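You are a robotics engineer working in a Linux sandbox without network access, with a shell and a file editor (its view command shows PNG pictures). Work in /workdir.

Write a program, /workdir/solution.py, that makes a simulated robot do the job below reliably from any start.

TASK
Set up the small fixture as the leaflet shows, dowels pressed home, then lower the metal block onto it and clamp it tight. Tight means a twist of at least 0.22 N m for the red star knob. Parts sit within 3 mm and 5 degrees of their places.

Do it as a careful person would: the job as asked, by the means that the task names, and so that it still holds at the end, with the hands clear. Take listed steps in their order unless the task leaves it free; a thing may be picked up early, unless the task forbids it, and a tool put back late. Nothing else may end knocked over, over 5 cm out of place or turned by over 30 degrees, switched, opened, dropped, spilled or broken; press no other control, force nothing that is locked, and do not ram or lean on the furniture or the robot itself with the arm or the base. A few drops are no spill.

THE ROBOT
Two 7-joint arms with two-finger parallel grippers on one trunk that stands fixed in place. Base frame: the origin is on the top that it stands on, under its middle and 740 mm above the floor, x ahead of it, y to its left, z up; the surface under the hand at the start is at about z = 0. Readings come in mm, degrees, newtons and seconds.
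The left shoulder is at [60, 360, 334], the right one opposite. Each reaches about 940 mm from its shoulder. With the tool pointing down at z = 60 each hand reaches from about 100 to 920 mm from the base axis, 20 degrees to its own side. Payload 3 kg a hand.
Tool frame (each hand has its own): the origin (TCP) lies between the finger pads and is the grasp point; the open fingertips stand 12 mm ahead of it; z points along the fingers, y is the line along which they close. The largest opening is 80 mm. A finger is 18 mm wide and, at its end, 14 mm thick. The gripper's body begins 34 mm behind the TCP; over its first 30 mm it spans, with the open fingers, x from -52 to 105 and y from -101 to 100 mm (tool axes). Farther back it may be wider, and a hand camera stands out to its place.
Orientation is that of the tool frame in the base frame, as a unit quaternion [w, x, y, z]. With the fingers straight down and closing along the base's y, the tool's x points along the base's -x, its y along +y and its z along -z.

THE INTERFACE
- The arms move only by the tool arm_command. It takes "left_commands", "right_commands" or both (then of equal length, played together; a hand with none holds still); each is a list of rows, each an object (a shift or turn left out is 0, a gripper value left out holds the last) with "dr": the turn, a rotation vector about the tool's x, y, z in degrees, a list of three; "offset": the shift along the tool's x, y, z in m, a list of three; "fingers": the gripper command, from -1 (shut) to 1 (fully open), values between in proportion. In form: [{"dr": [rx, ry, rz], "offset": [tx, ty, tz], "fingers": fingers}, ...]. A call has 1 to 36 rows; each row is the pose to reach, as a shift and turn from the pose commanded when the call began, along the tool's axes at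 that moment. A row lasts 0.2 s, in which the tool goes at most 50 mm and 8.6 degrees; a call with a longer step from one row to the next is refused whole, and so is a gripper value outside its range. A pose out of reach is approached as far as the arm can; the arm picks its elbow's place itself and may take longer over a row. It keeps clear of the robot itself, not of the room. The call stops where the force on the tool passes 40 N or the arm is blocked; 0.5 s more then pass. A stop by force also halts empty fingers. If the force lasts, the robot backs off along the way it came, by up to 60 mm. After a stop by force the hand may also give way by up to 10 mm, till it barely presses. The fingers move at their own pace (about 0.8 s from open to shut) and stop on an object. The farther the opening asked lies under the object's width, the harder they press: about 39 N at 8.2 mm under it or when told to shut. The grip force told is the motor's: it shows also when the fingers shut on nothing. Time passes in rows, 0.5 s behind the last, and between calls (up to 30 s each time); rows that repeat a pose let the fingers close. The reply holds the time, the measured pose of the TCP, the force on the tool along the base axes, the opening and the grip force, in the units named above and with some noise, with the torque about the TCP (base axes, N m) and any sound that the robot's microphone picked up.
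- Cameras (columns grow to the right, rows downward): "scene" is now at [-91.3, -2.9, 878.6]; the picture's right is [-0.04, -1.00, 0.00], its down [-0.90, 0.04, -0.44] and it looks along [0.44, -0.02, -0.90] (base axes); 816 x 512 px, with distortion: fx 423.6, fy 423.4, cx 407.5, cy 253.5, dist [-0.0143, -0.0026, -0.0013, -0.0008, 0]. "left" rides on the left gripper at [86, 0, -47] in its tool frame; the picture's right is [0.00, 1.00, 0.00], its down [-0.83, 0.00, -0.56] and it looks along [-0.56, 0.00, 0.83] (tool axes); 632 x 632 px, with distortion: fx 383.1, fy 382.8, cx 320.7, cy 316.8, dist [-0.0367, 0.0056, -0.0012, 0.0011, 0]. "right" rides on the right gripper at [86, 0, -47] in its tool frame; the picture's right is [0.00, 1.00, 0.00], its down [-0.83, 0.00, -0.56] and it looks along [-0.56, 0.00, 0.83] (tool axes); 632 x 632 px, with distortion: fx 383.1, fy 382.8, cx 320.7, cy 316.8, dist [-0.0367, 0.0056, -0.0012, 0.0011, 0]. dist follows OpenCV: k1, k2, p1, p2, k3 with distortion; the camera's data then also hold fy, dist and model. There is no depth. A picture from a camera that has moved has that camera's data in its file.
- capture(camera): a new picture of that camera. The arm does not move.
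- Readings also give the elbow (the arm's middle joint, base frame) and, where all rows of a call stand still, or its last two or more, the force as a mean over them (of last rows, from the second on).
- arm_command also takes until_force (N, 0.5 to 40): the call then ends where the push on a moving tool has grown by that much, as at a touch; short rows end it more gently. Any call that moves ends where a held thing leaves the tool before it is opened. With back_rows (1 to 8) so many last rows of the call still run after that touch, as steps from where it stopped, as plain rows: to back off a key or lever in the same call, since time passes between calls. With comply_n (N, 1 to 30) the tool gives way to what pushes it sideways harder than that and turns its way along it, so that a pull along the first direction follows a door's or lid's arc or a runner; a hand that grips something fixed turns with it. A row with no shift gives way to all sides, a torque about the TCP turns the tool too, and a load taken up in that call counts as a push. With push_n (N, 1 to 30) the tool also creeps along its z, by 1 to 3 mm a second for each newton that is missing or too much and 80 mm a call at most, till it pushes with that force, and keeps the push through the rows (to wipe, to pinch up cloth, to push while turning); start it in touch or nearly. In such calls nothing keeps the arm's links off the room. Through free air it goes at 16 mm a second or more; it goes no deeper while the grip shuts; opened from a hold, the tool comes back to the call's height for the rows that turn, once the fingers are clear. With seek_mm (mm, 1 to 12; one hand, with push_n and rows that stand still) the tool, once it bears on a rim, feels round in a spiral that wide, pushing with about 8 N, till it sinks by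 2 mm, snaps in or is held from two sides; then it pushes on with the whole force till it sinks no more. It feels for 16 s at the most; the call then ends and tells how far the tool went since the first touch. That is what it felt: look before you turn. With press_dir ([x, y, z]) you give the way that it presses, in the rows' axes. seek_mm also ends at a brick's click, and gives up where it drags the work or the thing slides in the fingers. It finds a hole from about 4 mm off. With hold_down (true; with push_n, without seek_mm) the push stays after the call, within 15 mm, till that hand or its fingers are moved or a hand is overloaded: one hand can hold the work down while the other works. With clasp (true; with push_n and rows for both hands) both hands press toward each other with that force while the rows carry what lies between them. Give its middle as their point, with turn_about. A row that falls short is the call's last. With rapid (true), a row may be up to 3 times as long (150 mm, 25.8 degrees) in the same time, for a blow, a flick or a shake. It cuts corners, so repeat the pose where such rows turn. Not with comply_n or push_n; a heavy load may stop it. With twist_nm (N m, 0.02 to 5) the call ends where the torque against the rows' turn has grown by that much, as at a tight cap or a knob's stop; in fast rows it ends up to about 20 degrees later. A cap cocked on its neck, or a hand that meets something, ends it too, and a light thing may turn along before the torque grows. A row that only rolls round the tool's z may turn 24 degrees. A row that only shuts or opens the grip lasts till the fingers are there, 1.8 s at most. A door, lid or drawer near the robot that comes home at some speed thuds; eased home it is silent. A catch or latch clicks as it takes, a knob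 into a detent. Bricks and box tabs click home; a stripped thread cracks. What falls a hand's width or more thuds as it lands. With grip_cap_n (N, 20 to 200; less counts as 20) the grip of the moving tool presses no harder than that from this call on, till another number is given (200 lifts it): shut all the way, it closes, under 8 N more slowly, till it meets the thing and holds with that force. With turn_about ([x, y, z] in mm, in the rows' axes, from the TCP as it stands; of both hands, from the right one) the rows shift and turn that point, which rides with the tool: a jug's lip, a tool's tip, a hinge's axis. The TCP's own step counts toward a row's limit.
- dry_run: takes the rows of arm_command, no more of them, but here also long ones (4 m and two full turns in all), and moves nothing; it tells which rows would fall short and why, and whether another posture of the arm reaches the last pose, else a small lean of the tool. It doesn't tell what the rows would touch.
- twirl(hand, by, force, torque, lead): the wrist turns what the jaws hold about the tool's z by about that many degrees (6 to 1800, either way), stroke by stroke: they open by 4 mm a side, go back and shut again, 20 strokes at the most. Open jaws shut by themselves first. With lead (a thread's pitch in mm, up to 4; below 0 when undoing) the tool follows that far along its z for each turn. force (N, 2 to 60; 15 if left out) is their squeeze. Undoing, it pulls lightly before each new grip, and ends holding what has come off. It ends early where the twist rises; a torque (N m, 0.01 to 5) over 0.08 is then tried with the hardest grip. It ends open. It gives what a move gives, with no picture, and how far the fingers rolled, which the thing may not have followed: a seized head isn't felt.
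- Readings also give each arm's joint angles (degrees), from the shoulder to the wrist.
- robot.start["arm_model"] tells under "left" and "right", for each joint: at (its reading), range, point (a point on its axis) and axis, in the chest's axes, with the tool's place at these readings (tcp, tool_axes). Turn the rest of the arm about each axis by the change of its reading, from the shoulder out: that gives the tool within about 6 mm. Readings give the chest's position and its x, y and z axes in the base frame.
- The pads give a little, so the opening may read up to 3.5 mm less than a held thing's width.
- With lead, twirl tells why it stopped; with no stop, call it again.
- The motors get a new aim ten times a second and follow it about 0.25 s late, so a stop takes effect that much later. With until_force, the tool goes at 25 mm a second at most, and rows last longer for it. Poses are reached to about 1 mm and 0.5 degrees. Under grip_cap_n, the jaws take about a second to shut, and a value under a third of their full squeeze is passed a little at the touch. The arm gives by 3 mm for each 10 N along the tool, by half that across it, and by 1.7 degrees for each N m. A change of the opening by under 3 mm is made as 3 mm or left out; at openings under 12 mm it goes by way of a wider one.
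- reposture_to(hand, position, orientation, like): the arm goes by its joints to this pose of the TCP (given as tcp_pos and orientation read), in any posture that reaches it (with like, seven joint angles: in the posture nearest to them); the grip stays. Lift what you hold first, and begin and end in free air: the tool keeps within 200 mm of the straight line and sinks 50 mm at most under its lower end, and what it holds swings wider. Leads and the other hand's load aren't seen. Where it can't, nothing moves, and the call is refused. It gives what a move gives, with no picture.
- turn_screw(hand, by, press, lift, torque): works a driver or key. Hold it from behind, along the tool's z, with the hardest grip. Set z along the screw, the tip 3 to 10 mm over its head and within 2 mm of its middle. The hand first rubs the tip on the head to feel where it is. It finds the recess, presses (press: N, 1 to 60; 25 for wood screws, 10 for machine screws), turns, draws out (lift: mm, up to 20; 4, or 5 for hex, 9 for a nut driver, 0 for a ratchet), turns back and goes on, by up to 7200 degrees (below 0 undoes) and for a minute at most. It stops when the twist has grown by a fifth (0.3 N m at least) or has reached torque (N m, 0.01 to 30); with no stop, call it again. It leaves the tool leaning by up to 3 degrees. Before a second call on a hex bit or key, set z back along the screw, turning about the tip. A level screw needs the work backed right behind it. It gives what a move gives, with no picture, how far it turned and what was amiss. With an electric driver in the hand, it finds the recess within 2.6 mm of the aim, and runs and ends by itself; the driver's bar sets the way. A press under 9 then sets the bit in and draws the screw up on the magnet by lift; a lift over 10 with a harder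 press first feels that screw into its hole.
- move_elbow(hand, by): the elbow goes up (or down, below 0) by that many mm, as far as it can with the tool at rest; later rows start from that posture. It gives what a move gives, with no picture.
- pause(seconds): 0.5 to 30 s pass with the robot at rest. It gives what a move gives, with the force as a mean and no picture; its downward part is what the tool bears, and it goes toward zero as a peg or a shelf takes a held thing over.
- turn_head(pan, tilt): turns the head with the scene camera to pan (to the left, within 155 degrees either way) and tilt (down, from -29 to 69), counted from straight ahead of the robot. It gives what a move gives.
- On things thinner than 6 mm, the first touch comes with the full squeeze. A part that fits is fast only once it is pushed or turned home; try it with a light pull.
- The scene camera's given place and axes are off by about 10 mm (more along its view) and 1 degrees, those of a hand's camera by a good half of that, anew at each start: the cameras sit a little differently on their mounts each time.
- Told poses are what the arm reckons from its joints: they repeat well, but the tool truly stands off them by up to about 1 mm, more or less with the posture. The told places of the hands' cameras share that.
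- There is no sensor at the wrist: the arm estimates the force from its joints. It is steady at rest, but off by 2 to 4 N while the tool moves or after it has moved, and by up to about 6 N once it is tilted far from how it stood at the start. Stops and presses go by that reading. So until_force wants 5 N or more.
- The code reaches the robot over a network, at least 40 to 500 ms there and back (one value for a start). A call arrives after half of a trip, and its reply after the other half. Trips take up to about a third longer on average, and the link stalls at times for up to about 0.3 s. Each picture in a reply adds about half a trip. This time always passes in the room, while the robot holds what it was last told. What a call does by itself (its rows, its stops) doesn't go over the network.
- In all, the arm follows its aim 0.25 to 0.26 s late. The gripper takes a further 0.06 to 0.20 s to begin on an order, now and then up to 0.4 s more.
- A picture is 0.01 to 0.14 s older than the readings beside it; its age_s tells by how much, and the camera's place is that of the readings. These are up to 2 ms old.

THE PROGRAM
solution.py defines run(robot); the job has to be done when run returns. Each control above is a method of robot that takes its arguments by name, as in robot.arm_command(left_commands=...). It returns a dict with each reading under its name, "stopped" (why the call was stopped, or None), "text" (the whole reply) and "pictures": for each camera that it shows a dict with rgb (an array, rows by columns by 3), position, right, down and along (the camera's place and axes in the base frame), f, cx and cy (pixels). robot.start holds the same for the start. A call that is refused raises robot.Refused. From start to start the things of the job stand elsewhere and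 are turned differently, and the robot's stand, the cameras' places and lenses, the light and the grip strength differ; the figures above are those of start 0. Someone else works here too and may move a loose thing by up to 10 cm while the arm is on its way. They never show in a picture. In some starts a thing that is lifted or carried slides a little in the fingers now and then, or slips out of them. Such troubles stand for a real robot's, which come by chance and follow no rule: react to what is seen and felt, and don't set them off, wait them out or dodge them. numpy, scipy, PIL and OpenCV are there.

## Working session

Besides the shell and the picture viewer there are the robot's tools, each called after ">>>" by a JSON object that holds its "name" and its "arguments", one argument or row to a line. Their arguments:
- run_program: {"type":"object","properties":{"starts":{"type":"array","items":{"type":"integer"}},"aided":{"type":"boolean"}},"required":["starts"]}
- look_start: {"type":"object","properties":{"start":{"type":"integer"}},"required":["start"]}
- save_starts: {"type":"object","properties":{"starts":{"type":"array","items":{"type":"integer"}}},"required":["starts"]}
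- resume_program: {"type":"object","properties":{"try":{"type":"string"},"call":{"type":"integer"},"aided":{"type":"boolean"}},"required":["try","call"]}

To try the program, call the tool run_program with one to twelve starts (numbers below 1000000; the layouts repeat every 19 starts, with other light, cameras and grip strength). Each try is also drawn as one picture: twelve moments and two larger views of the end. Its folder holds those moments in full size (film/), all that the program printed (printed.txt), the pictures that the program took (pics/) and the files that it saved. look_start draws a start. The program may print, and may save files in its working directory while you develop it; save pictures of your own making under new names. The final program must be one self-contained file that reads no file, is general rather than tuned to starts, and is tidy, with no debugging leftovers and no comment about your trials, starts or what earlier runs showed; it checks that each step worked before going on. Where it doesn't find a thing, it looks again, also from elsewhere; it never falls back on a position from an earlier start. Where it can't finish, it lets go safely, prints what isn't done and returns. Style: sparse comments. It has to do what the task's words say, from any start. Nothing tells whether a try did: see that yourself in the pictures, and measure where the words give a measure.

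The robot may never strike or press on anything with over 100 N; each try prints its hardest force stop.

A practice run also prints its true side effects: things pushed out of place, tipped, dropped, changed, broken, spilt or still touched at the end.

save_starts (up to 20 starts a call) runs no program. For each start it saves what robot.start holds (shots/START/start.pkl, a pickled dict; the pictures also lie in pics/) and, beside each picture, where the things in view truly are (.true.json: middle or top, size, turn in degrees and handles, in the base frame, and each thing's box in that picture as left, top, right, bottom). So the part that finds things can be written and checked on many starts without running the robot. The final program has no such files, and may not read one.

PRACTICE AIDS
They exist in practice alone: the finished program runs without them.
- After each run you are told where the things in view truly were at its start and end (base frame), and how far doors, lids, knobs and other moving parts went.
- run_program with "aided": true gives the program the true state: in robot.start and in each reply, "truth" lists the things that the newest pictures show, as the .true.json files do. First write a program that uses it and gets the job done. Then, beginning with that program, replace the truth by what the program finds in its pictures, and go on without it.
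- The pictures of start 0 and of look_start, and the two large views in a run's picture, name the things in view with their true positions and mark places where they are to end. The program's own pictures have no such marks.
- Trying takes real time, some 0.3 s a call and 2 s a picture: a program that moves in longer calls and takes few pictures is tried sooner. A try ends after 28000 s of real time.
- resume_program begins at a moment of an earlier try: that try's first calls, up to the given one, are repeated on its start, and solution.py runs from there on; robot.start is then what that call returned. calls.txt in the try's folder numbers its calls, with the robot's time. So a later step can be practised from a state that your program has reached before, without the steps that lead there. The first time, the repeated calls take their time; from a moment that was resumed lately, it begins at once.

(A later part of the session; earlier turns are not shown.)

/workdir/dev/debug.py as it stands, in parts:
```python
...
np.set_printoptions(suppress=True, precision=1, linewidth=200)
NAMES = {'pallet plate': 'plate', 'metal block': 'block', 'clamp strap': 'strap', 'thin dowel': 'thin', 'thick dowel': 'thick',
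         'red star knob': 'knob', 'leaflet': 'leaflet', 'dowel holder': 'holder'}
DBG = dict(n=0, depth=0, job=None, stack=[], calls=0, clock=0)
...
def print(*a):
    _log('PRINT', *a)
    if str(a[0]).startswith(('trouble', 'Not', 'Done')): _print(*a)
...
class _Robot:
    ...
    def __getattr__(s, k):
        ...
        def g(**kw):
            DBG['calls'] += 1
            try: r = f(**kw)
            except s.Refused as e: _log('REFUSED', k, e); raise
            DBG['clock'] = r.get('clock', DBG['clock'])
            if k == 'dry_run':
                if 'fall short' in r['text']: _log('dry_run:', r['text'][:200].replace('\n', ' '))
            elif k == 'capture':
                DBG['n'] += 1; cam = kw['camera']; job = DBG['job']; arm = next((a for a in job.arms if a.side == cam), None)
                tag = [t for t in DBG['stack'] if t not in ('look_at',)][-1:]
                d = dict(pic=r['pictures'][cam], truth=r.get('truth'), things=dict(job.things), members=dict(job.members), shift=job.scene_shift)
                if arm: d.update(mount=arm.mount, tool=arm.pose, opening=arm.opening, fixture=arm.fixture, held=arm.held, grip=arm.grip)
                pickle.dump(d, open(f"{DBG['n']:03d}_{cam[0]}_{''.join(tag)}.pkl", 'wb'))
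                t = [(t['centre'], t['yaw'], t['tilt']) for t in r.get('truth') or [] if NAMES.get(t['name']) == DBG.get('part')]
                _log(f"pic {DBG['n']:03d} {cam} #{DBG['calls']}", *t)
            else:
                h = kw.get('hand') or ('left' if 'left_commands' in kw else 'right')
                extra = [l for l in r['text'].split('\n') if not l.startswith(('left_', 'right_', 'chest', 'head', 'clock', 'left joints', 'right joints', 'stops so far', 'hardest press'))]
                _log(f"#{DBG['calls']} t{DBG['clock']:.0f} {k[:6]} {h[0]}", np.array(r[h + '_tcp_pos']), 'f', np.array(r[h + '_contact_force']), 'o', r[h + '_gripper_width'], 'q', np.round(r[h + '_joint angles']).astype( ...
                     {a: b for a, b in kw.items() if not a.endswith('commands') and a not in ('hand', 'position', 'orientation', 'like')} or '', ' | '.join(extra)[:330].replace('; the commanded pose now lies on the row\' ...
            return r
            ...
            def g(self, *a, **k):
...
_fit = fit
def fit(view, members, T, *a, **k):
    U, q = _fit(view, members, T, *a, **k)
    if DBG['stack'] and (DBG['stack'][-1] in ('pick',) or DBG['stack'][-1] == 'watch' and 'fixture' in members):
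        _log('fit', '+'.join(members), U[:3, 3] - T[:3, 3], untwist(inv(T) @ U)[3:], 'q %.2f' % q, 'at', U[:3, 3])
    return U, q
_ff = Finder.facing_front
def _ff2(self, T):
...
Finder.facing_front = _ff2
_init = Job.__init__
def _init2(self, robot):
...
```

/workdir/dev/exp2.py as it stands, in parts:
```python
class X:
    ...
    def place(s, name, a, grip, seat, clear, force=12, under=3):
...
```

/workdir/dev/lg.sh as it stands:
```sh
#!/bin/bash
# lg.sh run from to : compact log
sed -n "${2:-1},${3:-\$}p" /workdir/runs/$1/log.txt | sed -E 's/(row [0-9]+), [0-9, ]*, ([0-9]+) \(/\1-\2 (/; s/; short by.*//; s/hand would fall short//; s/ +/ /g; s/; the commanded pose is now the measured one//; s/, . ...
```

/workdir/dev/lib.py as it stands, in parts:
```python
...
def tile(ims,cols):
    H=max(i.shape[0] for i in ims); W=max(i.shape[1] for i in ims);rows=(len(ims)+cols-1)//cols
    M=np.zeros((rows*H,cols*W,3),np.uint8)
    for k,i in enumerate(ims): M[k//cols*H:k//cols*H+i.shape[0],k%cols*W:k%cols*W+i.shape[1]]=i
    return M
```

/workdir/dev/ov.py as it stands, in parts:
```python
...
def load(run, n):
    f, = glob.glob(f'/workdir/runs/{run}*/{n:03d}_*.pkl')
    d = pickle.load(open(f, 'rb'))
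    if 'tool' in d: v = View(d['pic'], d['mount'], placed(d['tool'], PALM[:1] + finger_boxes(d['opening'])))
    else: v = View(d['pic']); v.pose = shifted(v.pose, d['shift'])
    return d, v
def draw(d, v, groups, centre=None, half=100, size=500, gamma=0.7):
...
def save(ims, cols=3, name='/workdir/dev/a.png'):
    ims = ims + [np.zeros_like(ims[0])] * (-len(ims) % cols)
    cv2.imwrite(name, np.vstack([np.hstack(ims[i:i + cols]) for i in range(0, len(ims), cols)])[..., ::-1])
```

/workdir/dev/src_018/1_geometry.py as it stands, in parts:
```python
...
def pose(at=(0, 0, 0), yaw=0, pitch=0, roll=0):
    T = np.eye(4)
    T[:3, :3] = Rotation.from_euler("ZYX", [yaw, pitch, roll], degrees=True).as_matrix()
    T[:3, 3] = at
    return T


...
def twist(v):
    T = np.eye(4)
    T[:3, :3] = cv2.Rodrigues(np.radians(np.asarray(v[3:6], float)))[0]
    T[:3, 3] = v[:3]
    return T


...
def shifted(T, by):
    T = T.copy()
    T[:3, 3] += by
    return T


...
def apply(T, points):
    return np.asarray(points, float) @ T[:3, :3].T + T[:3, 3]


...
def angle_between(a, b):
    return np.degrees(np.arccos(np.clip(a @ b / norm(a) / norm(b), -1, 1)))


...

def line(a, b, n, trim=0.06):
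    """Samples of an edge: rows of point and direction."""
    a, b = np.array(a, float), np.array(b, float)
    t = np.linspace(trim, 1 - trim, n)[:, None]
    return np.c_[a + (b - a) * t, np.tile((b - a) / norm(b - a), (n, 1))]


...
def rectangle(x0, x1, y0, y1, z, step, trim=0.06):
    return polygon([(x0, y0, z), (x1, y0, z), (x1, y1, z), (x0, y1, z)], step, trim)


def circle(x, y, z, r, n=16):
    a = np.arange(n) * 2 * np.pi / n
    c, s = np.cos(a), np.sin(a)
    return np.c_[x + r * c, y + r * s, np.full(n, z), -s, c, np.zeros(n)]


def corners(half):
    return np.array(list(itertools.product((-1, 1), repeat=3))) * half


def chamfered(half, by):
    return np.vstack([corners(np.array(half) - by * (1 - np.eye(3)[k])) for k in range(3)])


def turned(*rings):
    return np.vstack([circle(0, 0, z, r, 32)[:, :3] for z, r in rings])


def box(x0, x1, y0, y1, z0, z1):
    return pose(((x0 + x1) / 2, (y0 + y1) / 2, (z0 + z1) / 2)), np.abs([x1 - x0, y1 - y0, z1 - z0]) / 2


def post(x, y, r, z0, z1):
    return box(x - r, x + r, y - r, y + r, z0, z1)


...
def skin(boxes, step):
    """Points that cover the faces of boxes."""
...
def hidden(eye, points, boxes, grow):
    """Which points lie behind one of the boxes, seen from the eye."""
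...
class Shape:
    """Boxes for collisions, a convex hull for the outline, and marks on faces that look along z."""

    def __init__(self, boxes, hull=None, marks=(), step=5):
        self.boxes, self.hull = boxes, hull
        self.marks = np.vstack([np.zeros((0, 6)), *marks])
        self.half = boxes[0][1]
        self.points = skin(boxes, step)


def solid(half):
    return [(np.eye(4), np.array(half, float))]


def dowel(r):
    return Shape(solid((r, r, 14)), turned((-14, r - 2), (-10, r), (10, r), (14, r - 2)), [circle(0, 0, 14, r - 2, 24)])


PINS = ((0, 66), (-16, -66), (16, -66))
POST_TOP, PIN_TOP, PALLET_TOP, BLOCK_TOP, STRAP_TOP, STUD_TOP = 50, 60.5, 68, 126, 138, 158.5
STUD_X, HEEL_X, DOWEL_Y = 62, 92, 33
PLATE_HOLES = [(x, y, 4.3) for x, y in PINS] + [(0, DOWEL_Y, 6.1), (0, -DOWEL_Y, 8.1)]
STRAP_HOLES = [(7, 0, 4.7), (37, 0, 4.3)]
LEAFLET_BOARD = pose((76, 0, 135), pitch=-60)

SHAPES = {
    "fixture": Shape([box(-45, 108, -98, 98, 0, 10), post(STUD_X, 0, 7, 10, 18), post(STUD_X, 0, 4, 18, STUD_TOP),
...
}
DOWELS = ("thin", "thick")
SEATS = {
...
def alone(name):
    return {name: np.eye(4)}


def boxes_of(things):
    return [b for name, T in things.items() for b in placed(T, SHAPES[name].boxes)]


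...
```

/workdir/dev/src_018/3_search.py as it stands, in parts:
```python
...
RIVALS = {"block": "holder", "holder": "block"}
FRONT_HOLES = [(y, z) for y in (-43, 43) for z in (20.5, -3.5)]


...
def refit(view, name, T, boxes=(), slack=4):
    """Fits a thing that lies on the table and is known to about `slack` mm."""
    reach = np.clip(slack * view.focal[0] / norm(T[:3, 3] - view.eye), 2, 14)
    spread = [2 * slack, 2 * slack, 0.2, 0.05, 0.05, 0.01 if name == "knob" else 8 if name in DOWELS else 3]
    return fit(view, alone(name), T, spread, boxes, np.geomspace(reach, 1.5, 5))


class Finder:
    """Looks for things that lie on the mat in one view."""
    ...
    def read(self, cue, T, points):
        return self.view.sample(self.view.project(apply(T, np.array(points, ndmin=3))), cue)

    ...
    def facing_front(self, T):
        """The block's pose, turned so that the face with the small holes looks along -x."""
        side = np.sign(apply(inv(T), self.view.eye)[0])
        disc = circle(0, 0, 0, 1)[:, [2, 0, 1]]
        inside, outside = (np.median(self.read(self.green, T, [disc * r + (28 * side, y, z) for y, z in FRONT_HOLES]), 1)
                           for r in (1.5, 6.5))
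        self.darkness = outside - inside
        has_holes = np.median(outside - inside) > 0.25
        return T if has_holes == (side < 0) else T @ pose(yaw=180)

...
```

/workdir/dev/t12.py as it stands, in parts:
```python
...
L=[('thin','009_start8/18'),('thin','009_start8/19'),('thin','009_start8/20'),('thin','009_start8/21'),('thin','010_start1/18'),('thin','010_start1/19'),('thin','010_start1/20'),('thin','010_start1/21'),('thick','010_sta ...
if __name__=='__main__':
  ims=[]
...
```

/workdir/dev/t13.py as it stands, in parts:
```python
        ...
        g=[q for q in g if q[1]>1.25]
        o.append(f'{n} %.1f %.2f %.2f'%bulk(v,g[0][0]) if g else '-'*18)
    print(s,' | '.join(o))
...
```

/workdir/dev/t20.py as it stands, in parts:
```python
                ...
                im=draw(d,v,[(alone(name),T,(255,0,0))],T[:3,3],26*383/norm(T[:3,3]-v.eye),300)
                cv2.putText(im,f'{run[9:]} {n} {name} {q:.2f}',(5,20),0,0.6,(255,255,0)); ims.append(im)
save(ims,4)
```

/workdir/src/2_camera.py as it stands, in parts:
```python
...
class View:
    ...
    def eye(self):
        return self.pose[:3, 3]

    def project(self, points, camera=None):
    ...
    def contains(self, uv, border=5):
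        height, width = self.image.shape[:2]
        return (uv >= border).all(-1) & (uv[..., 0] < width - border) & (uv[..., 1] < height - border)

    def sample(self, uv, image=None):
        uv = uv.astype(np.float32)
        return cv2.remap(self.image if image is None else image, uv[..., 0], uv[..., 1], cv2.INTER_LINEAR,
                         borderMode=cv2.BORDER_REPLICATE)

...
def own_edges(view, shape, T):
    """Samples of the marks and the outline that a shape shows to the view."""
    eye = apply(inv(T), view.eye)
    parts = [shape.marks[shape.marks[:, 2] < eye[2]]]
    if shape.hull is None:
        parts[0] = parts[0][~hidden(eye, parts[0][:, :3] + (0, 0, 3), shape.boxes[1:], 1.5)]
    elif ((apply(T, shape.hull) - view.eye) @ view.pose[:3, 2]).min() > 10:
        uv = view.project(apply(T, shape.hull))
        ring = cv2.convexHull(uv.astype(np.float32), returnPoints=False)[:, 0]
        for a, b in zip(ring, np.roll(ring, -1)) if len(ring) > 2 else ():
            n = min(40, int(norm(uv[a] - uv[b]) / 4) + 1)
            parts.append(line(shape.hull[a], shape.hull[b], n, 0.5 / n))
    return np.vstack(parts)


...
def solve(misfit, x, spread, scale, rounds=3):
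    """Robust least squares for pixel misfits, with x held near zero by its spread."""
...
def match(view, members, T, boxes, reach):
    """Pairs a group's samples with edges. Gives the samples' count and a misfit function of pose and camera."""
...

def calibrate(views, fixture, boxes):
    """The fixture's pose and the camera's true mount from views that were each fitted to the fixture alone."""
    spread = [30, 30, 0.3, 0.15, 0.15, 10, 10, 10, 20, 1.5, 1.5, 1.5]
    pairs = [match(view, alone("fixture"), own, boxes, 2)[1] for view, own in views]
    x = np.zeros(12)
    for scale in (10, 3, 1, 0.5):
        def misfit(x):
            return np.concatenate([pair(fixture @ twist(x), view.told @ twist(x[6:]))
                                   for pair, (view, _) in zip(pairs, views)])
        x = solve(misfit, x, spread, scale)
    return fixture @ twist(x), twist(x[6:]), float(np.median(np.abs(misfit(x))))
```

```bash
cd /workdir && dev/lg.sh 021_start3 190 222; echo; dev/lg.sh 021_start17 218 236; echo; dev/lg.sh 021_start15 145 430 | sed -E 's/row [0-9, -]+ \(//; s/dry_run: //' | uniq -c | sed -E 's/^ +1 //; s/^ +//' | grep -v "^#" | head -90
```

```text
#194 t381 l [480.1 452.8 365.4] f [0.7 0.6 0.7] o 79.9 
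#195 t384 l [428.3 618.7 400.5] f [-0.2 -1.4 0.8] o 79.9 
pic 033 scene #196
= []
#199 t394 l [353.4 24.5 145.6] f [-1.8 1.7 1. ] o 79.9 
#200 t395 l [353.7 25.3 134. ] f [-1.2 0.8 1. ] o 79.9 
pic 034 left #201
<[315.3 24.8 8. ] y112.1>
#203 t404 l [427.4 618.8 398.4] f [ 0.7 -0.5 -0.1] o 79.9 
#204 t405 l [428.7 618.1 400.2] f [ 1.1 0.5 -0.8] o 79.9 
> pick right thick <[315.3 24.8 8. ] y112.1>
#207 t408 r [ 426.3 -618.5 400.3] f [ 0.6 0.8 -0.8] o 31.9 
#209 t416 r [338.9 -30.7 120.3] f [-0.1 0. 1.9] o 31.9 
#210 t418 r [311.5 33.5 66.6] f [ 1.4 -0.5 1.7] o 31.9 
pic 035 right #211
fit thick [-1.1 0.8 -0. ] [-4.1 0. 0. ] q 0.57 at [314.2 25.5 8. ]
#212 t420 r [310.8 33.1 38.5] f [ 1.4 -0.4 1.1] o 31.9 {'until_force': 10} 
#213 t422 r [309.8 34. 21.3] f [1.4 0. 1.9] o 31.9 {'until_force': 10} 
#214 t424 r [310.6 33.8 16.6] f [0. 0. 1.] o 31.9 {'until_force': 10} 
pic 036 right #215
fit thick [0.6 0. 0. ] [ 3.4 0. -0. ] q 0.55 at [314.9 25.6 8. ]
#216 t426 r [310.7 33.8 16.6] f [0. 0.2 1. ] o 14.2 
#217 t427 r [310.2 33.9 41.9] f [0.3 0.1 0.8] o 14.2 
grip [ 2.5 0. 12.2] [-82.2 0. -56.9]
= (right, <[ 0. -33. 74.5] y-45.0>)
2  dry_run: right : row 14-16 (row 14: joint 1, 7 at its end (1 is at the shoulder)
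PRINT trouble the right arm finds no way
#220 t430 r [310.2 33.9 41.8] f [ 0.1 -0.1 1.4] o 26.3 
#221 t432 r [310.2 33.9 101.1] f [ 1.2 -0.8 1. ] o 26.3 
#223 t440 r [ 455.3 -532.2 365.8] f [0.3 1.2 1.6] o 26.3 
#224 t442 r [ 429.2 -618. 400.9] f [0.5 0.5 0.7] o 26.3 

#255 t458 r [ 275.2 -396.3 65.7] f [1.9 2.1 2.4] o 40.0 
pic 043 right #256 ([275.0, -396.0, 6.0], 41.0, 0)
fit strap [-1.3 0.1 0.1] [0. 0. 0.1] q 0.98 at [ 273.6 -395.8 6.1]
#257 t460 r [ 273.2 -395.5 37. ] f [ 1.1 -0.1 1.9] o 40.0 {'until_force': 10} 
#258 t462 r [ 274.3 -396.2 20.2] f [3.5 1.7 1.6] o 40.0 {'until_force': 10} 
#259 t463 r [ 273.5 -396.1 15.4] f [2.2 0.9 2. ] o 40.0 {'until_force': 10} 
pic 044 right #260 ([275.0, -396.0, 6.0], 41.0, 0)
fit strap [0.6 0.3 0.4] [ 0. -0.1 -0. ] q 0.82 at [ 274.2 -395.5 6.6]
#261 t464 r [ 273.5 -396.1 15.4] f [1.9 0.4 1.8] o 23.8 
#262 t466 r [ 272.9 -396.2 40.6] f [ 0.5 0.5 -1.9] o 23.8 
grip [1.8 0. 9.1] [-21.1 0. -97.7]
= (right, <[ 55. 0. 132.] y-0.0>)
#264 t476 r [289.6 -63.4 137. ] f [ 2.3 0.8 -0.6] o 23.8 stopped in row 31 (right hand): the arm was blocked (arm near the robot's body)
PRINT trouble the right arm was stopped on its way: stopped in row 31 (right hand): the arm was blocked (arm near the robot's body)
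#265 t477 r [289.5 -63.6 136.8] f [2.1 0.9 0.4] o 35.6 
#266 t478 r [288.5 -62.9 166.5] f [2.2 2.4 0.8] o 35.6 right hand out of reach, approached as far as the arm can: row 4 (row 4: the arm would meet the
dry_run: right : row 1 (row 1: the arm would meet the robot's body
#268 t479 r [288.7 -63.2 166.6] f [2.6 2.3 0.6] o 35.6 right hand out of reach, approached as far as the arm can: row 1 (row 1: the arm would meet the
#269 t486 repost r [ 428.5 -618.5 400.4] f [2.5 1.3 0.3] o 35.6 

pic 026 left #127 ([463.0, 371.0, 6.0], -46.0, 90)
fit thin [-0.5 -0. 0. ] [-3.7 -0. -0. ] q 0.65 at [463.3 372.5 6. ]
grip [ 1.4 0. 13.8] [-81.9 0. -57.3]
= (left, <[ 0. 33. 74.5] y-105.0>)
> lower left <[ 0. 33. 74.5] y-105.0>
PRINT trouble the left arm was stopped on its way: stopped in left hand): the held thing left the tool
> recover
> mount thick
> bring thick
> inspect thick
pic 027 scene #135 ([226.0, 80.0, 8.0], -90.0, 90)
= []
pic 028 left #141 ([226.0, 80.0, 8.0], -90.0, 90)
<[227.1 80.1 8. ] y93.8>
> shift thick list
= False
> drag thick
> inspect thick
pic 029 scene #158 ([209.0, 98.0, 8.0], -176.0, 90)
= []
pic 030 right #164 ([209.0, 98.0, 8.0], -176.0, 90)
<[209.2 96.9 8. ] y93.5>
> shift thick list
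= False
> drag thick
> inspect thick
pic 031 scene #180 ([199.0, 82.0, 8.0], 5.0, 90)
= []
pic 032 right #186 ([199.0, 82.0, 8.0], 5.0, 90)
<[198.7 80.9 8. ] y95.8>
> shift thick list
> pick left thick <[198.7 80.9 8. ] y95.8>
pic 033 left #197 ([199.0, 82.0, 8.0], 5.0, 90)
fit thick [ 0. -0.5 -0. ] [ 0.6 -0. -0. ] q 0.57 at [198.7 80.3 8. ]
pic 034 left #201 ([199.0, 82.0, 8.0], 5.0, 90)
fit thick [-0.4 1.6 0.1] [ 0.4 -0. -0. ] q 0.59 at [198.4 81.9 8.1]
grip [-3.8 -0. 7.5] [-85.2 -34.2 -39.6]
> put_down left <[360. 440. 16.2] y25.8>
> let_go left
= True
> inspect thick
pic 035 scene #212 ([361.0, 440.0, 8.0], -64.0, 90)
= []
pic 036 left #217 ([361.0, 440.0, 8.0], -64.0, 90)
<[361.6 440.6 8. ] y25.7>
> pick left thick <[361.6 440.6 8. ] y25.7>
pic 037 left #223 ([361.0, 440.0, 8.0], -64.0, 90)
fit thick [-0.1 0.3 -0. ] [-0. 0. 0.] q 0.67 at [361.5 440.9 8. ]
pic 038 left #227 ([361.0, 440.0, 8.0], -64.0, 90)
fit thick [0.4 0.4 0.1] [ 0. -0. 0.] q 0.57 at [361.9 441.3 8. ]
grip [ 2.3 0. 12.7] [-82. 0. -57.2]
= (left, <[ 0. -33. 74.5] y105.0>)
> lower left <[ 0. -33. 74.5] y105.0>
> watch left
pic 039 left #233 ([324.0, 19.0, 104.0], 3.0, 177)
PRINT watch 0.9
fit fixture+plate [-0.7 -0.2 0.6] [-0. -0. -0.] q 0.84 at [324.5 50.1 0.6]
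= <[324.5 50.1 0.6] y-0.1>
grip [ 3.6 0.1 14.6] [-81.1 -0.1 -58.5]
PRINT short 2.7
= <[ 0. -33. 77.2] y105.0>
> let_go left
> confirm left thick <[ 0. -33. 77.2] y105.0>
pic 040 left #240 ([325.0, 17.0, 77.0], 4.0, 179)
PRINT check thick [-0.3 1. -0.5] 0.6 0.86
> press thick
> mount block
> bring block
> inspect block
pic 041 scene #269 ([180.0, -50.0, 29.0], 62.0, 0)
= []
pic 042 left #275 ([180.0, -50.0, 29.0], 62.0, 0)
darkness [ 9.3 7.2 10.2 8.5]
<[179.1 -49.6 29. ] y151.9>
> pick left block <[179.1 -49.6 29. ] y151.9>
pic 043 left #283 ([180.0, -50.0, 29.0], 62.0, 0)
fit block [0.5 0.2 0.2] [0. 0. 0.] q 0.93 at [179.5 -49.4 29.2]
pic 044 left #287 ([180.0, -50.0, 29.0], 62.0, 0)
fit block [-0.2 -0. 0.3] [0. 0. 0.] q 0.93 at [179.4 -49.4 29.5]
grip [ 8.3 0. 23.1] [ 50. -0. -86.6]
= (left, <[ 0. 0. 97.] y-0.0>)
> lower left <[ 0. 0. 97.] y-0.0>
> watch left
pic 045 left #293 ([325.0, 51.0, 136.0], -90.0, 0)
PRINT watch 0.86
fit fixture+plate+thick [-0.1 -0.2 -0. ] [-0. 0. 0.] q 1.00 at [325.1 50.1 0. ]
= <[325.1 50.1 0. ] y-0.0>
grip [ 8.8 0.7 23.2] [ 49.9 0.3 -86.6]
PRINT short 0.6
= <[ 0. 0. 97.] y-0.0>
```

```bash
cd /workdir && dev/lg.sh 021_start15 320 432 | sed -E 's/row [0-9, -]+ \(//; s/dry_run: //' | uniq -c | sed -E 's/^ +1 //; s/^ +//' | grep -v "^#" | head -60; for s in 3 12 13 14 15 16 17 18; do echo $s $(ls runs/021_start$s | grep drop | sed -E 's/_[slr]_drop//; s/.pkl//' | awk -F- '!s[$2]++{print}' | paste -sd' '); grep -A40 "pic.*scene" runs/021_start$s/log.txt >/dev/null; done
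```

```text
pic 043 left #283 ([180.0, -50.0, 29.0], 62.0, 0)
fit block [0.5 0.2 0.2] [0. 0. 0.] q 0.93 at [179.5 -49.4 29.2]
pic 044 left #287 ([180.0, -50.0, 29.0], 62.0, 0)
fit block [-0.2 -0. 0.3] [0. 0. 0.] q 0.93 at [179.4 -49.4 29.5]
grip [ 8.3 0. 23.1] [ 50. -0. -86.6]
= (left, <[ 0. 0. 97.] y-0.0>)
> lower left <[ 0. 0. 97.] y-0.0>
> watch left
pic 045 left #293 ([325.0, 51.0, 136.0], -90.0, 0)
PRINT watch 0.86
fit fixture+plate+thick [-0.1 -0.2 -0. ] [-0. 0. 0.] q 1.00 at [325.1 50.1 0. ]
= <[325.1 50.1 0. ] y-0.0>
grip [ 8.8 0.7 23.2] [ 49.9 0.3 -86.6]
PRINT short 0.6
= <[ 0. 0. 97.] y-0.0>
> let_go left
> confirm left block <[ 0. 0. 97.] y-0.0>
pic 046 left #300 ([325.0, 50.0, 97.0], -90.0, 0)
PRINT check block [ 0.4 -0.2 0.2] 0.6 0.87
> bring thin
> inspect thin
pic 047 scene #305 ([485.0, 377.0, 6.0], -60.0, 90)
= []
pic 048 left #310 ([485.0, 377.0, 6.0], -60.0, 90)
<[485.4 377.1 6. ] y26.7>
> shift thin list
= False
> drag thin
> inspect thin
pic 049 scene #328 ([497.0, 397.0, 6.0], 110.0, 90)
= []
pic 050 left #333 ([497.0, 397.0, 6.0], 110.0, 90)
<[496.9 397.9 6. ] y16.6>
> shift thin list
= False
> drag thin
> inspect thin
pic 051 scene #351 ([533.0, 409.0, 6.0], 110.0, 90)
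= []
pic 052 left #356 ([533.0, 409.0, 6.0], 110.0, 90)
<[533.3 409. 6. ] y14.8>
> shift thin list
= False
> drag thin
> inspect thin
pic 053 scene #374 ([571.0, 414.0, 6.0], 109.0, 90)
= []
pic 054 left #379 ([571.0, 414.0, 6.0], 109.0, 90)
<[571.5 414.7 6. ] y16.7>
> shift thin list
= False
> drag thin
PRINT trouble the thin cannot be taken the right way
> recover
3 028-knob 037-thick 048-strap 057-block
12 037-knob 046-strap 055-block
13 020-thin
14 038-knob 047-strap 056-block
15 059-knob 068-strap
16 015-thin 024-knob 039-thick 048-strap 057-plate 066-block
17 014-thin 023-knob 036-thick 045-strap 054-plate
18 014-thin 023-knob
```

```bash
cd /workdir/dev && cat > t21.py <<'E'
from ov import *
import os,re
NAMES = {'pallet plate': 'plate', 'metal block': 'block', 'clamp strap': 'strap', 'thin dowel': 'thin', 'thick dowel': 'thick', 'red star knob': 'knob'}
def cases(pat='021_*'):
    out=[]
    for run in sorted(glob.glob('/workdir/runs/'+pat)):
        run=os.path.basename(run); g={}
        for f in sorted(glob.glob(f'/workdir/runs/{run}/*drop-*.pkl')):
            g.setdefault(f.split('drop-')[1][:-4],[]).append(int(os.path.basename(f)[:3]))
        for name,ns in g.items():
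            t=[t for n in ns for t in load(run,n)[0]['truth'] or [] if NAMES.get(t['name'])==name]
            out.append((run,name,ns,t[0] if t else None))
    return out
if __name__=='__main__':
    ims=[]
    for run,name,ns,t in cases():
        print(run,name,ns,t and (t['centre'],t['yaw'],t['tilt']))
        if t is None: continue
        best=None
        for n in ns[1:]:
            d,v=load(run,n); uv=v.project(np.array(t['centre'])); 
            if any(NAMES.get(x['name'])==name for x in d['truth']) and (best is None or norm(v.eye-t['centre'])<best[0]): best=(norm(v.eye-t['centre']),d,v)
        if best is None: continue
        r,d,v=best
        im=draw(d,v,[],np.array(t['centre']),(90 if name in('plate','block','strap') else 50)*383/r,240)
        cv2.putText(im,f'{run[9:]} {name}',(5,20),0,0.6,(255,255,0)); ims.append(im)
    save(ims,6)
E
python3 t21.py
```

```text
021_start12 knob [37, 38, 39, 40, 41] None
021_start12 strap [46, 47, 48, 49, 50] None
021_start12 block [55, 56, 57, 58, 59] None
021_start13 thin [20, 21, 22, 23, 24] ([170.0, 82.0, 6.0], 105.0, 90)
021_start14 knob [38, 39, 40, 41, 42] ([462.0, 2.0, 18.0], -12.0, 90)
021_start14 strap [47, 48, 49, 50, 51] ([193.0, -53.0, 6.0], 140.0, 0)
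021_start14 block [56, 57, 58, 59, 60] ([222.0, -69.0, 34.0], -117.0, 77)
021_start15 knob [59, 60, 61, 62, 63] ([308.0, 43.0, 138.0], -54.0, 0)
021_start15 strap [68, 69, 70, 71, 72] None
021_start16 thin [15, 16, 17, 18, 19] ([310.0, 166.0, 6.0], 96.0, 90)
021_start16 knob [24, 25, 26, 27, 28] ([355.0, -78.0, 12.0], 180.0, 0)
021_start16 thick [39, 40, 41, 42, 43] ([242.0, 35.0, 8.0], 126.0, 90)
021_start16 strap [48, 49, 50, 51, 52] ([331.0, 30.0, 16.0], 53.0, 180)
021_start16 plate [57, 58, 59, 60, 61] None
021_start16 block [66, 67, 68, 69, 70] ([276.0, 132.0, 45.0], -106.0, 12)
021_start17 thin [14, 15, 16, 17, 18] ([516.0, 220.0, 6.0], -66.0, 90)
021_start17 knob [23, 24, 25, 26, 27] ([199.0, -115.0, 15.0], -102.0, 39)
021_start17 thick [36, 37, 38, 39, 40] ([501.0, 263.0, 8.0], -85.0, 90)
021_start17 strap [45, 46, 47, 48, 49] ([267.0, -51.0, 13.0], 27.0, 167)
021_start17 plate [54, 55, 56, 57, 58] ([178.0, 43.0, 9.0], -106.0, 0)
021_start18 thin [14, 15, 16, 17, 18] ([272.0, 278.0, 14.0], -72.0, 30)
021_start18 knob [23, 24, 25, 26, 27] ([454.0, 75.0, 18.0], 84.0, 90)
021_start3 knob [28, 29, 30, 31, 32] None
021_start3 thick [37, 38, 39, 40, 41] None
021_start3 strap [48, 49, 50, 51, 52] None
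021_start3 block [57, 58, 59, 60, 61] None
```

View /workdir/dev/a.png

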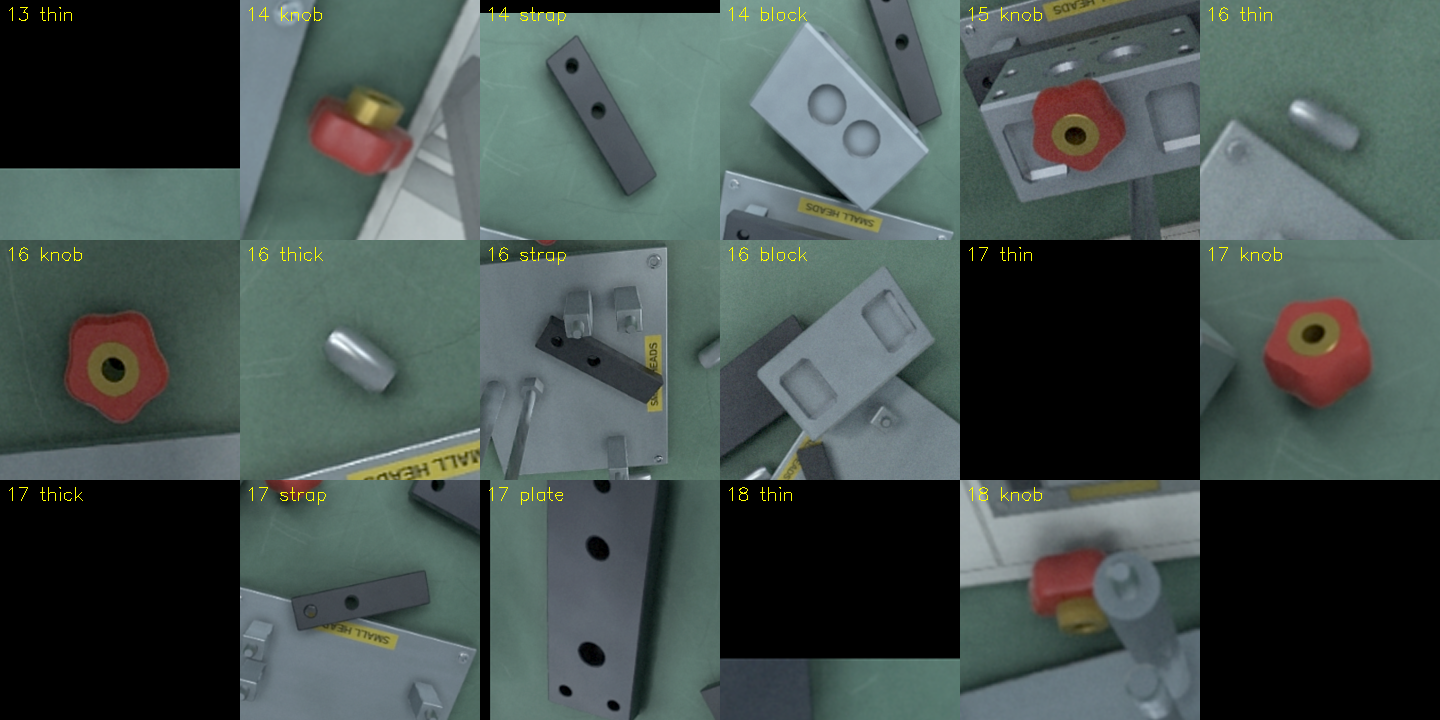

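```bash
cd /workdir/dev && python3 - <<'E'
from t21 import *
ims=[]
for run,n in (('021_start12',38),('021_start12',47),('021_start12',56),('021_start12',57),('021_start3',58),('021_start3',59),('021_start15',69),('021_start16',58)):
    d,v=load(run,n); print(run,n,[(t['name'],t['centre'],t['tilt']) for t in d['truth'] or []])
    im=draw(d,v,[],None,316,420); cv2.putText(im,f'{run[9:]} {n}',(5,20),0,0.6,(255,255,0)); ims.append(im)
save(ims,4)
E
```

```text
021_start12 38 []
021_start12 47 []
021_start12 56 []
021_start12 57 []
021_start3 58 []
021_start3 59 []
021_start15 69 []
021_start16 58 []
```

View /workdir/dev/a.png

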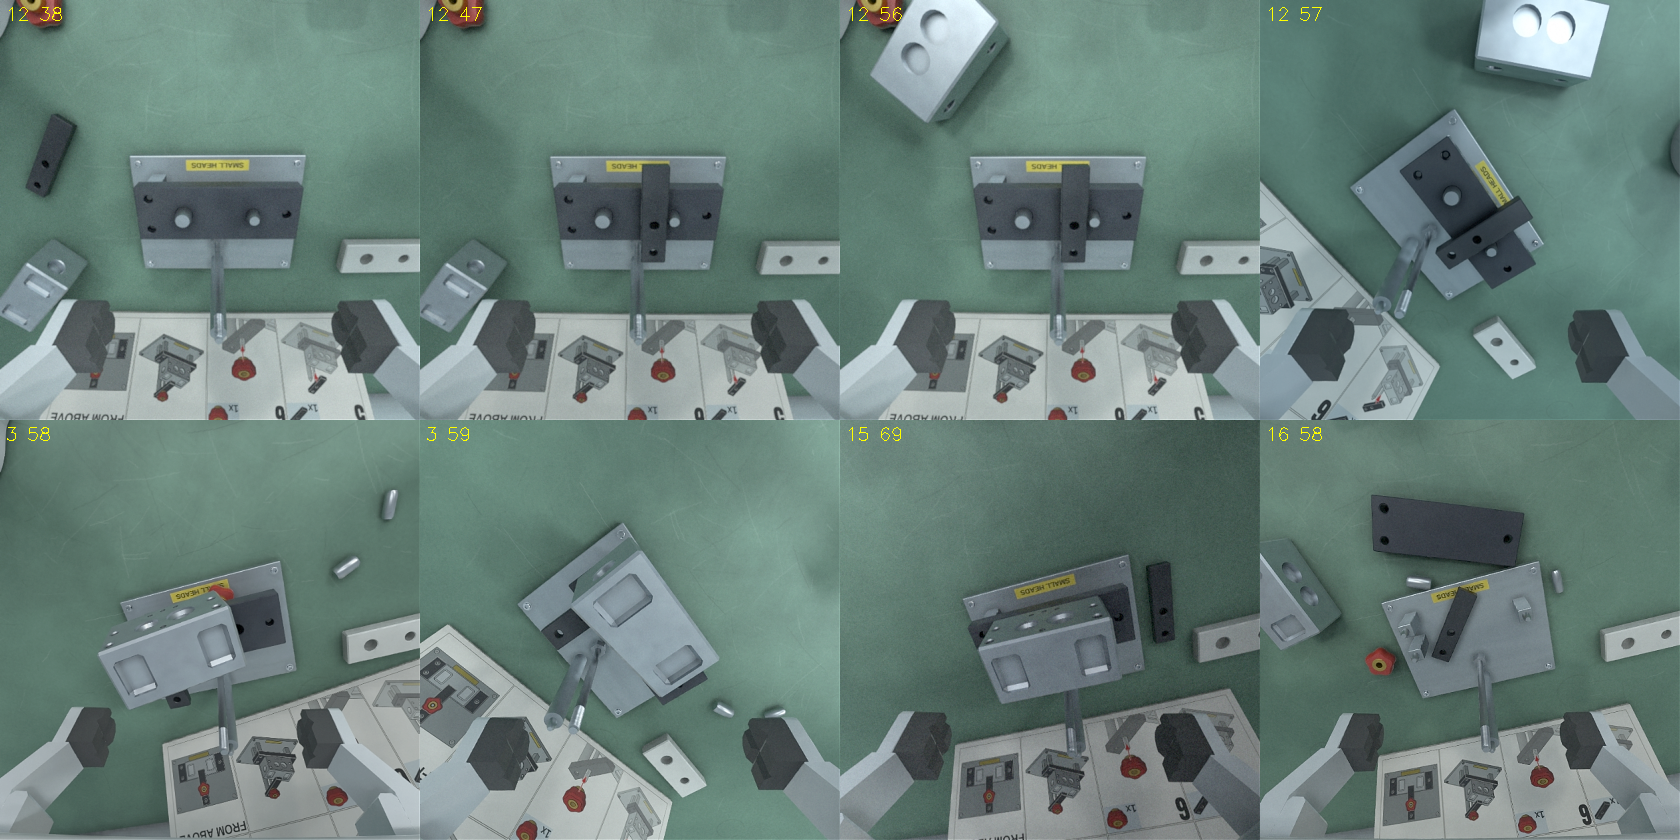

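```bash
cd /workdir && python3 - <<'E'
p='src/1_geometry.py'; s=open(p).read()
s=s.replace('''def corners(half):''','''def on_face(face, *marks):
    """Marks drawn in a frame whose z looks out of a face: rows of point, direction and normal."""
    F, marks = FACE_FRAMES[face], np.vstack(marks)
    return np.c_[apply(F, marks[:, :3]), marks[:, 3:] @ F[:3, :3].T, np.tile(F[:3, 2], (len(marks), 1))]


def holes(face, height, found):
    return on_face(face, *(circle(x, y, height, r, max(16, int(2.5 * r))) for x, y, r in found))


def corners(half):''')
s=s.replace('''def line(a, b''','''FACE_FRAMES = {"+z": pose(), "-z": pose(pitch=180), "+x": pose(pitch=90), "-x": pose(pitch=-90),
               "+y": pose(roll=-90), "-y": pose(roll=90)}


def line(a, b''',1)
s=s.replace('''def box(x0''','''def lobed(*rings):
    a = np.radians(np.arange(0, 360, 6))
    return np.vstack([np.c_[np.c_[np.cos(a), np.sin(a)] * (r + 1.3 * np.cos(5 * a))[:, None], np.full(60, z)] for z, r in rings])


def box(x0''',1)
s=s.replace('''and marks on faces that look along z."""''','''and marks on the faces."""''').replace("np.vstack([np.zeros((0, 6)), *marks])","np.vstack([np.zeros((0, 9)), *marks])")
s=s.replace('''turned((-14, r - 2), (-10, r), (10, r), (14, r - 2)), [circle(0, 0, 14, r - 2, 24)])''','''turned((-14, r - 2), (-10, r), (10, r), (14, r - 2)),
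                 [on_face(face, circle(0, 0, 14, r - 2, 24)) for face in ("+z", "-z")])''')
a=s.index('SHAPES = {'); b=s.index('DOWELS = (')
s=s[:a]+'''BLOCK_TOP_MARKS = on_face("+z", rectangle(-26.3, 26.3, -50.3, 50.3, 29, 4), rectangle(-17.1, 17.1, 21.1, 45.2, 29, 4, 0.25),
                          rectangle(-17.1, 17.1, -45.2, -21.1, 29, 4, 0.25))
FRONT_HOLES = [(z, y, 4) for y in (-43, 43) for z in (20.5, -3.5)]
KNOB_TOP_MARKS = holes("+z", 11.5, [(0, 0, 9.2), (0, 0, 4.25)])

SHAPES = {
    "fixture": Shape([box(-45, 108, -98, 98, 0, 10), post(STUD_X, 0, 7, 10, 18), post(STUD_X, 0, 4, 18, STUD_TOP),
                      post(HEEL_X, 0, 8, 10, BLOCK_TOP), post(HEEL_X, 0, 4, BLOCK_TOP, 137)]
                     + [post(x, y, 8, 10, POST_TOP) for x, y in PINS]
                     + [post(x, y, 4, POST_TOP, PIN_TOP) for x, y in PINS],
                     marks=[on_face("+z", rectangle(-44.9, 108.1, -97.5, 97.9, 9.4, 5),
                                    rectangle(-40.1, -28.1, -34.8, 35.2, 9.4, 3, 0.2))]),
    "leaflet": Shape([(LEAFLET_BOARD, np.array([152, 212, 3.0])), box(10, 195, -210, 210, 0, 4)],
                     apply(LEAFLET_BOARD, corners((150, 208, 1))), step=8),
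    "holder": Shape(solid((22, 55, 8)), chamfered((22, 55, 8), 1)),
    "plate": Shape(solid((28, 79, 9)), chamfered((28, 79, 9), 0.6), [holes("+z", 9, PLATE_HOLES), holes("-z", 9, PLATE_HOLES[:3])]),
    "thin": dowel(6),
    "thick": dowel(8),
    "block": Shape(solid((28, 52, 29)), chamfered((28, 52, 29), 1.7), [BLOCK_TOP_MARKS]),
    "strap": Shape(solid((49, 12, 6)), chamfered((49, 12, 6), 0.6),
                   [holes("+z", 6, STRAP_HOLES), holes("-z", 6, np.multiply(STRAP_HOLES, (-1, 1, 1)))]),
    "knob": Shape(solid((19, 19, 11.5)), None, [KNOB_TOP_MARKS]),
    "whole block": Shape(solid((28, 52, 29)), chamfered((28, 52, 29), 1.7), [
        BLOCK_TOP_MARKS, holes("-z", 29, [(0, -DOWEL_Y, 8.5), (0, DOWEL_Y, 6.5)]),
        holes("-x", 28, FRONT_HOLES + [(5, -14, 10), (5, 15, 12)]), holes("+x", 28, [(-4.5, -14.5, 12), (-4.5, 14.5, 12)]),
        holes("+y", 52, [(0, -8, 11)]), holes("-y", 52, [(0, 8, 11)])]),
    "whole knob": Shape(solid((19, 19, 11.5)), lobed((-4, 16), (-2, 18), (9.5, 18), (11.5, 16)),
                        [KNOB_TOP_MARKS, holes("-z", 11.5, [(0, 0, 8.5), (0, 0, 4.25)])]),
}
'''+s[b:]
open(p,'w').write(s)

p='src/2_camera.py'; s=open(p).read()
s=s.replace("parts = [shape.marks[shape.marks[:, 2] < eye[2]]]","""sight = eye - shape.marks[:, :3]
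    parts = [shape.marks[(sight * shape.marks[:, 6:]).sum(1) > 0.2 * norm(sight, axis=1), :6]]""")
a=s.index('def fit(view'); b=s.index('def calibrate(')
s=s[:a]+'''def fit(views, members, T, spread, boxes=(), reaches=(8, 5, 3, 2, 1.5), about=None):
    """Moves a pose, by `spread` in the frame `about`, onto the pictures' edges. Gives it and the share that fits."""
    about = pose(T[:3, 3]) if about is None else about
    rest, x = inv(about) @ T, np.zeros(6)

    def misfit(x):
        return np.concatenate([pair(about @ twist(x) @ rest) for pair in pairs])

    for reach in reaches:
        counts, pairs = zip(*(match(view, members, about @ twist(x) @ rest, boxes, reach) for view in views))
        if not sum(counts):
            return T, 0.0
        x = solve(misfit, x, spread, max(0.5, reach / 3))
    return about @ twist(x) @ rest, float((np.abs(misfit(x)) < 1).sum() / sum(counts))


'''+s[b:]
open(p,'w').write(s)

p='src/3_search.py'; s=open(p).read()
s=s.replace('return fit(view, alone(name)','return fit([view], alone(name)').replace('''FRONT_HOLES = [(y, z) for y in (-43, 43) for z in (20.5, -3.5)]
''','').replace("for y, z in FRONT_HOLES","for z, y, _ in FRONT_HOLES").replace("        self.darkness = outside - inside\n","")
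s+='''

# The axes that may point up when a part rests, with the quarter turns that it then needs to lie right.
X, Y, Z = np.eye(3)
RESTS = {"plate": [(Z, 0), (Y, 1), (-Y, 1), (X, 2), (-X, 2), (-Z, 2)],
         "strap": [(Z, 0), (-Z, 0), (X, 1), (-X, 1), (Y, 2), (-Y, 2)],
         "knob": [(Z, 0), (-Z, 2)] + [(pose(yaw=yaw)[:3, 0], 1) for yaw in range(0, 360, 72)],
         "thin": [(pose(yaw=yaw)[:3, 0], 0) for yaw in range(0, 360, 15)] + [(Z, 1), (-Z, 1)]}
RESTS.update(block=RESTS["plate"], thick=RESTS["thin"])


def attitudes(name, leaning):
    """Turns of a part that differ in outline: flat on one of its sides, or leaning."""
    if name in DOWELS or name == "knob":
        tilts = (20, 45, 70) if leaning else (0, 90)
        tilts, spins = (tilts, [0]) if name in DOWELS else ([*tilts, *(180 - t for t in tilts if t < 90)], (0, 24, 48))
        return [pose(yaw=yaw, pitch=tilt) @ pose(yaw=spin) for tilt in tilts for yaw in range(0, 360 if tilt % 180 else 1, 15)
                for spin in spins]
    long = FACE_FRAMES["+z"] if name == "strap" else pose(yaw=90)
    leans = itertools.product(range(0, 91, 10), range(0, 180, 20)) if leaning else ((0, 0), (0, 90), (90, 0))
    return [pose(yaw=yaw, pitch=pitch, roll=roll) @ long for pitch, roll in leans
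            for yaw in np.arange(0, 360 if pitch % 90 else 180, 8 / max(0.7, np.cos(np.radians(pitch))))]


class Hunt:
    """Looks for a fallen part in any attitude, in several views of one place."""

    CELL, CELLS = 5, (96, 96, 44)

    def __init__(self, views, name, centre, things):
        self.views, self.name, self.boxes = views, name, boxes_of(things)
        self.model = "whole " + name if "whole " + name in SHAPES else name
        self.origin = np.r_[centre[:2] - self.CELL * self.CELLS[0] / 2, 0]
        self.fields = [self.edge_field(view) for view in views]
        grid = self.origin + self.CELL * np.indices(self.CELLS).reshape(3, -1).T
        self.possible = np.ones(len(grid), bool)
        for view in views:
            finder, uv = Finder(view), view.project(grid)
            cue = cv2.dilate(np.maximum(finder.red, finder.yellow) if name == "knob" else finder.foreign, np.ones((9, 9)))
            empty = self.possible & view.contains(uv) & (view.sample(uv.reshape(self.CELLS[0], -1, 2), cue).ravel() < 0.4)
            self.possible[empty] = hidden(view.eye, grid[empty], [*self.boxes, *view.cover], 3)
        self.possible = self.possible.reshape(self.CELLS)
        self.floors = [self.floor(things), self.floor({"fixture": things["fixture"]})]

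    def cells(self, points):
        return tuple(np.moveaxis(np.clip(np.round((points - self.origin) / self.CELL), 0, np.array(self.CELLS) - 1).astype(int), -1, 0))

    def floor(self, things):
        """The height of what stands in each cell."""
        points = np.vstack([apply(T, SHAPES[name].points) for name, T in things.items()])
        heights = np.zeros(self.CELLS[:2])
        np.maximum.at(heights, self.cells(points)[:2], points[:, 2])
        return heights

    @staticmethod
    def edge_field(view):
        """The edges' doubled directions, spread over some pixels."""
        gradient = cv2.Sobel(view.image, -1, 1, 0) / 8 + 1j * cv2.Sobel(view.image, -1, 0, 1) / 8
        field = (gradient ** 2).sum(2) / ((np.abs(gradient) ** 2).sum(2) + 20)
        return cv2.GaussianBlur(np.dstack([field.real, field.imag]).astype(np.float32), (0, 0), 2.5)

    def places(self, R):
        """Where the part could rest, turned so, without showing against the bare mat."""
        shape = SHAPES[self.model]
        hull = apply(R, shape.hull)
        core = hull[::len(hull) // 20] * (1 - 3 / norm(hull, axis=1).max())
        body = apply(R, skin(solid(shape.half - 3), 9)) if len(hull) == 24 else core
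        columns = np.argwhere(self.possible[16:-16, 16:-16].any(2)) + 16
        columns = self.origin + self.CELL * np.c_[columns, np.zeros(len(columns))]
        under = self.cells(columns[:, None] + body)[:2]
        heights = [(floor[under] - body[:, 2]).max(1) + body[:, 2].min() - hull[:, 2].min() for floor in self.floors]
        found = np.unique(np.vstack([columns + Z * z[:, None] for z in heights]), axis=0)
        return found[self.possible[self.cells(found[:, None] + core)].mean(1) > 0.85]

    def best_place(self, R):
        places = self.places(R)
        if not len(places):
            return 0, R
        scores, middle = np.zeros(len(places)), shifted(R, np.median(places, 0))
        for view, field in zip(self.views, self.fields):
            edges = own_edges(view, SHAPES[self.model], middle)
            edges = edges[::len(edges) // 40 + 1]
            along = view.project(apply(middle, edges[:, :3] + edges[:, 3:])) - view.project(apply(middle, edges[:, :3]))
            angle = 2 * np.arctan2(along[:, 0], -along[:, 1])
            uv = view.project(places[:, None] + apply(R, edges[:, :3]))
            scores += ((view.sample(uv, field) * np.c_[np.cos(angle), np.sin(angle)]).sum(2) * view.contains(uv)).mean(1)
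        return scores.max(), shifted(R, places[scores.argmax()])

    def fitted(self, T, reaches=(9, 6, 4, 2.5, 1.5)):
        return fit(self.views, alone(self.model), T, [8, 8, 8, 8, 8, 8], self.boxes, reaches)

    def find(self, seeds, leaning):
        """The pose that fits best, and the share of its edges that do."""
        ranked = sorted((self.best_place(R) for R in attitudes(self.name, leaning)), key=lambda pair: -pair[0])
        found = [self.fitted(T) for T in [*seeds, *(T for score, T in ranked[:30] if score > 0)]]
        best = max(found, key=lambda pair: pair[1], default=(None, 0))
        if best[1] and self.name not in (*DOWELS, "knob"):
            flips = itertools.product((0, 180), range(0, 360, 90 if self.name == "block" else 180))
            best = max((self.fitted(best[0] @ pose(yaw=yaw, pitch=pitch), (3, 2, 1.5)) for yaw, pitch in flips), key=lambda pair: pair[1])
        return best
'''
open(p,'w').write(s)
import re
p='src/6_job.py'; s=open(p).read()
s=re.sub(r'(?<![a-z])fit\(view,','fit([view],',s)
open(p,'w').write(s)
p='dev/debug.py'; s=open(p).read()
a=s.index('_ff = Finder'); b=s.index('_init = Job')
s=s[:a]+s[b:]
open(p,'w').write(s)
E
cd dev; cat > t22.py <<'E'
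from t21 import *
import time,sys
ims=[]
sel=sys.argv[1:]
for run,name,ns,t in cases():
    if sel and name not in sel and run[9:]+name not in sel: continue
    L=[load(run,n) for n in ns[1:]]
    d0=L[0][0]; F=d0['fixture']
    views=[]
    for d,v in L:
        v.pose=F@inv(d['fixture'])@v.pose; views.append(v)
    things={k:T for k,T in d0['things'].items() if k!=name}; things.update({k:F@T for k,T in d0['members'].items()})
    if t and norm(np.array(t['centre'][:2])-F[:2,3])>190: continue
    t0=time.time()
    h=Hunt(views,name,F[:3,3],things); t1=time.time()
    T,q=h.find([],False); t2=time.time(); q0=q
    if q<0.6:
        T2,q2=h.find([],True)
        if q2>q: T,q=T2,q2
    print(run,name,t and (t['centre'],t['tilt']),'->',None if T is None else (T[:3,3],round(angle_between(T[:3,2],Z))),'%.2f %.2f'%(q0,q),'times %.0f %.0f %.0f'%(t1-t0,t2-t1,time.time()-t2),flush=True)
    if T is None: continue
    pickle.dump(T,open(f'/tmp/hunt_{run}_{name}.pkl','wb'))
    for d,v in L[:3]:
        im=draw(d,v,[(alone(h.model),T,(255,255,0))],T[:3,3],(norm(SHAPES[name].half)+18)*383/norm(v.eye-T[:3,3]),200)
        cv2.putText(im,f'{run[9:]} {name} {q:.2f}',(5,14),0,0.45,(0,255,255)); ims.append(im)
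save(ims,9)
E
python3 t22.py
```

```text
021_start12 knob None -> (array([254.78, -89.33,  24.59]), 97) 0.61 0.61 times 1 3 0
021_start12 strap None -> (array([272.53, -85.44,  74.16]), 0) 0.55 0.82 times 1 3 75
021_start12 block None -> (array([ 268.32, -101.71,   29.8 ]), 178) 0.45 0.45 times 1 5 181
021_start13 thin ([170.0, 82.0, 6.0], 90) -> (array([ 189.19, -120.52,   16.37]), 96) 0.76 0.76 times 1 3 0
021_start14 knob ([462.0, 2.0, 18.0], 90) -> (array([ 343.15, -210.39,   16.57]), 87) 0.75 0.75 times 2 4 0
021_start14 strap ([193.0, -53.0, 6.0], 0) -> (array([289.43, -53.3 ,   2.65]), 77) 0.47 0.80 times 1 4 97
Still running in the background as job /tmp/bash_jobs.1000/50a1711cad95 (pid 4880).
```

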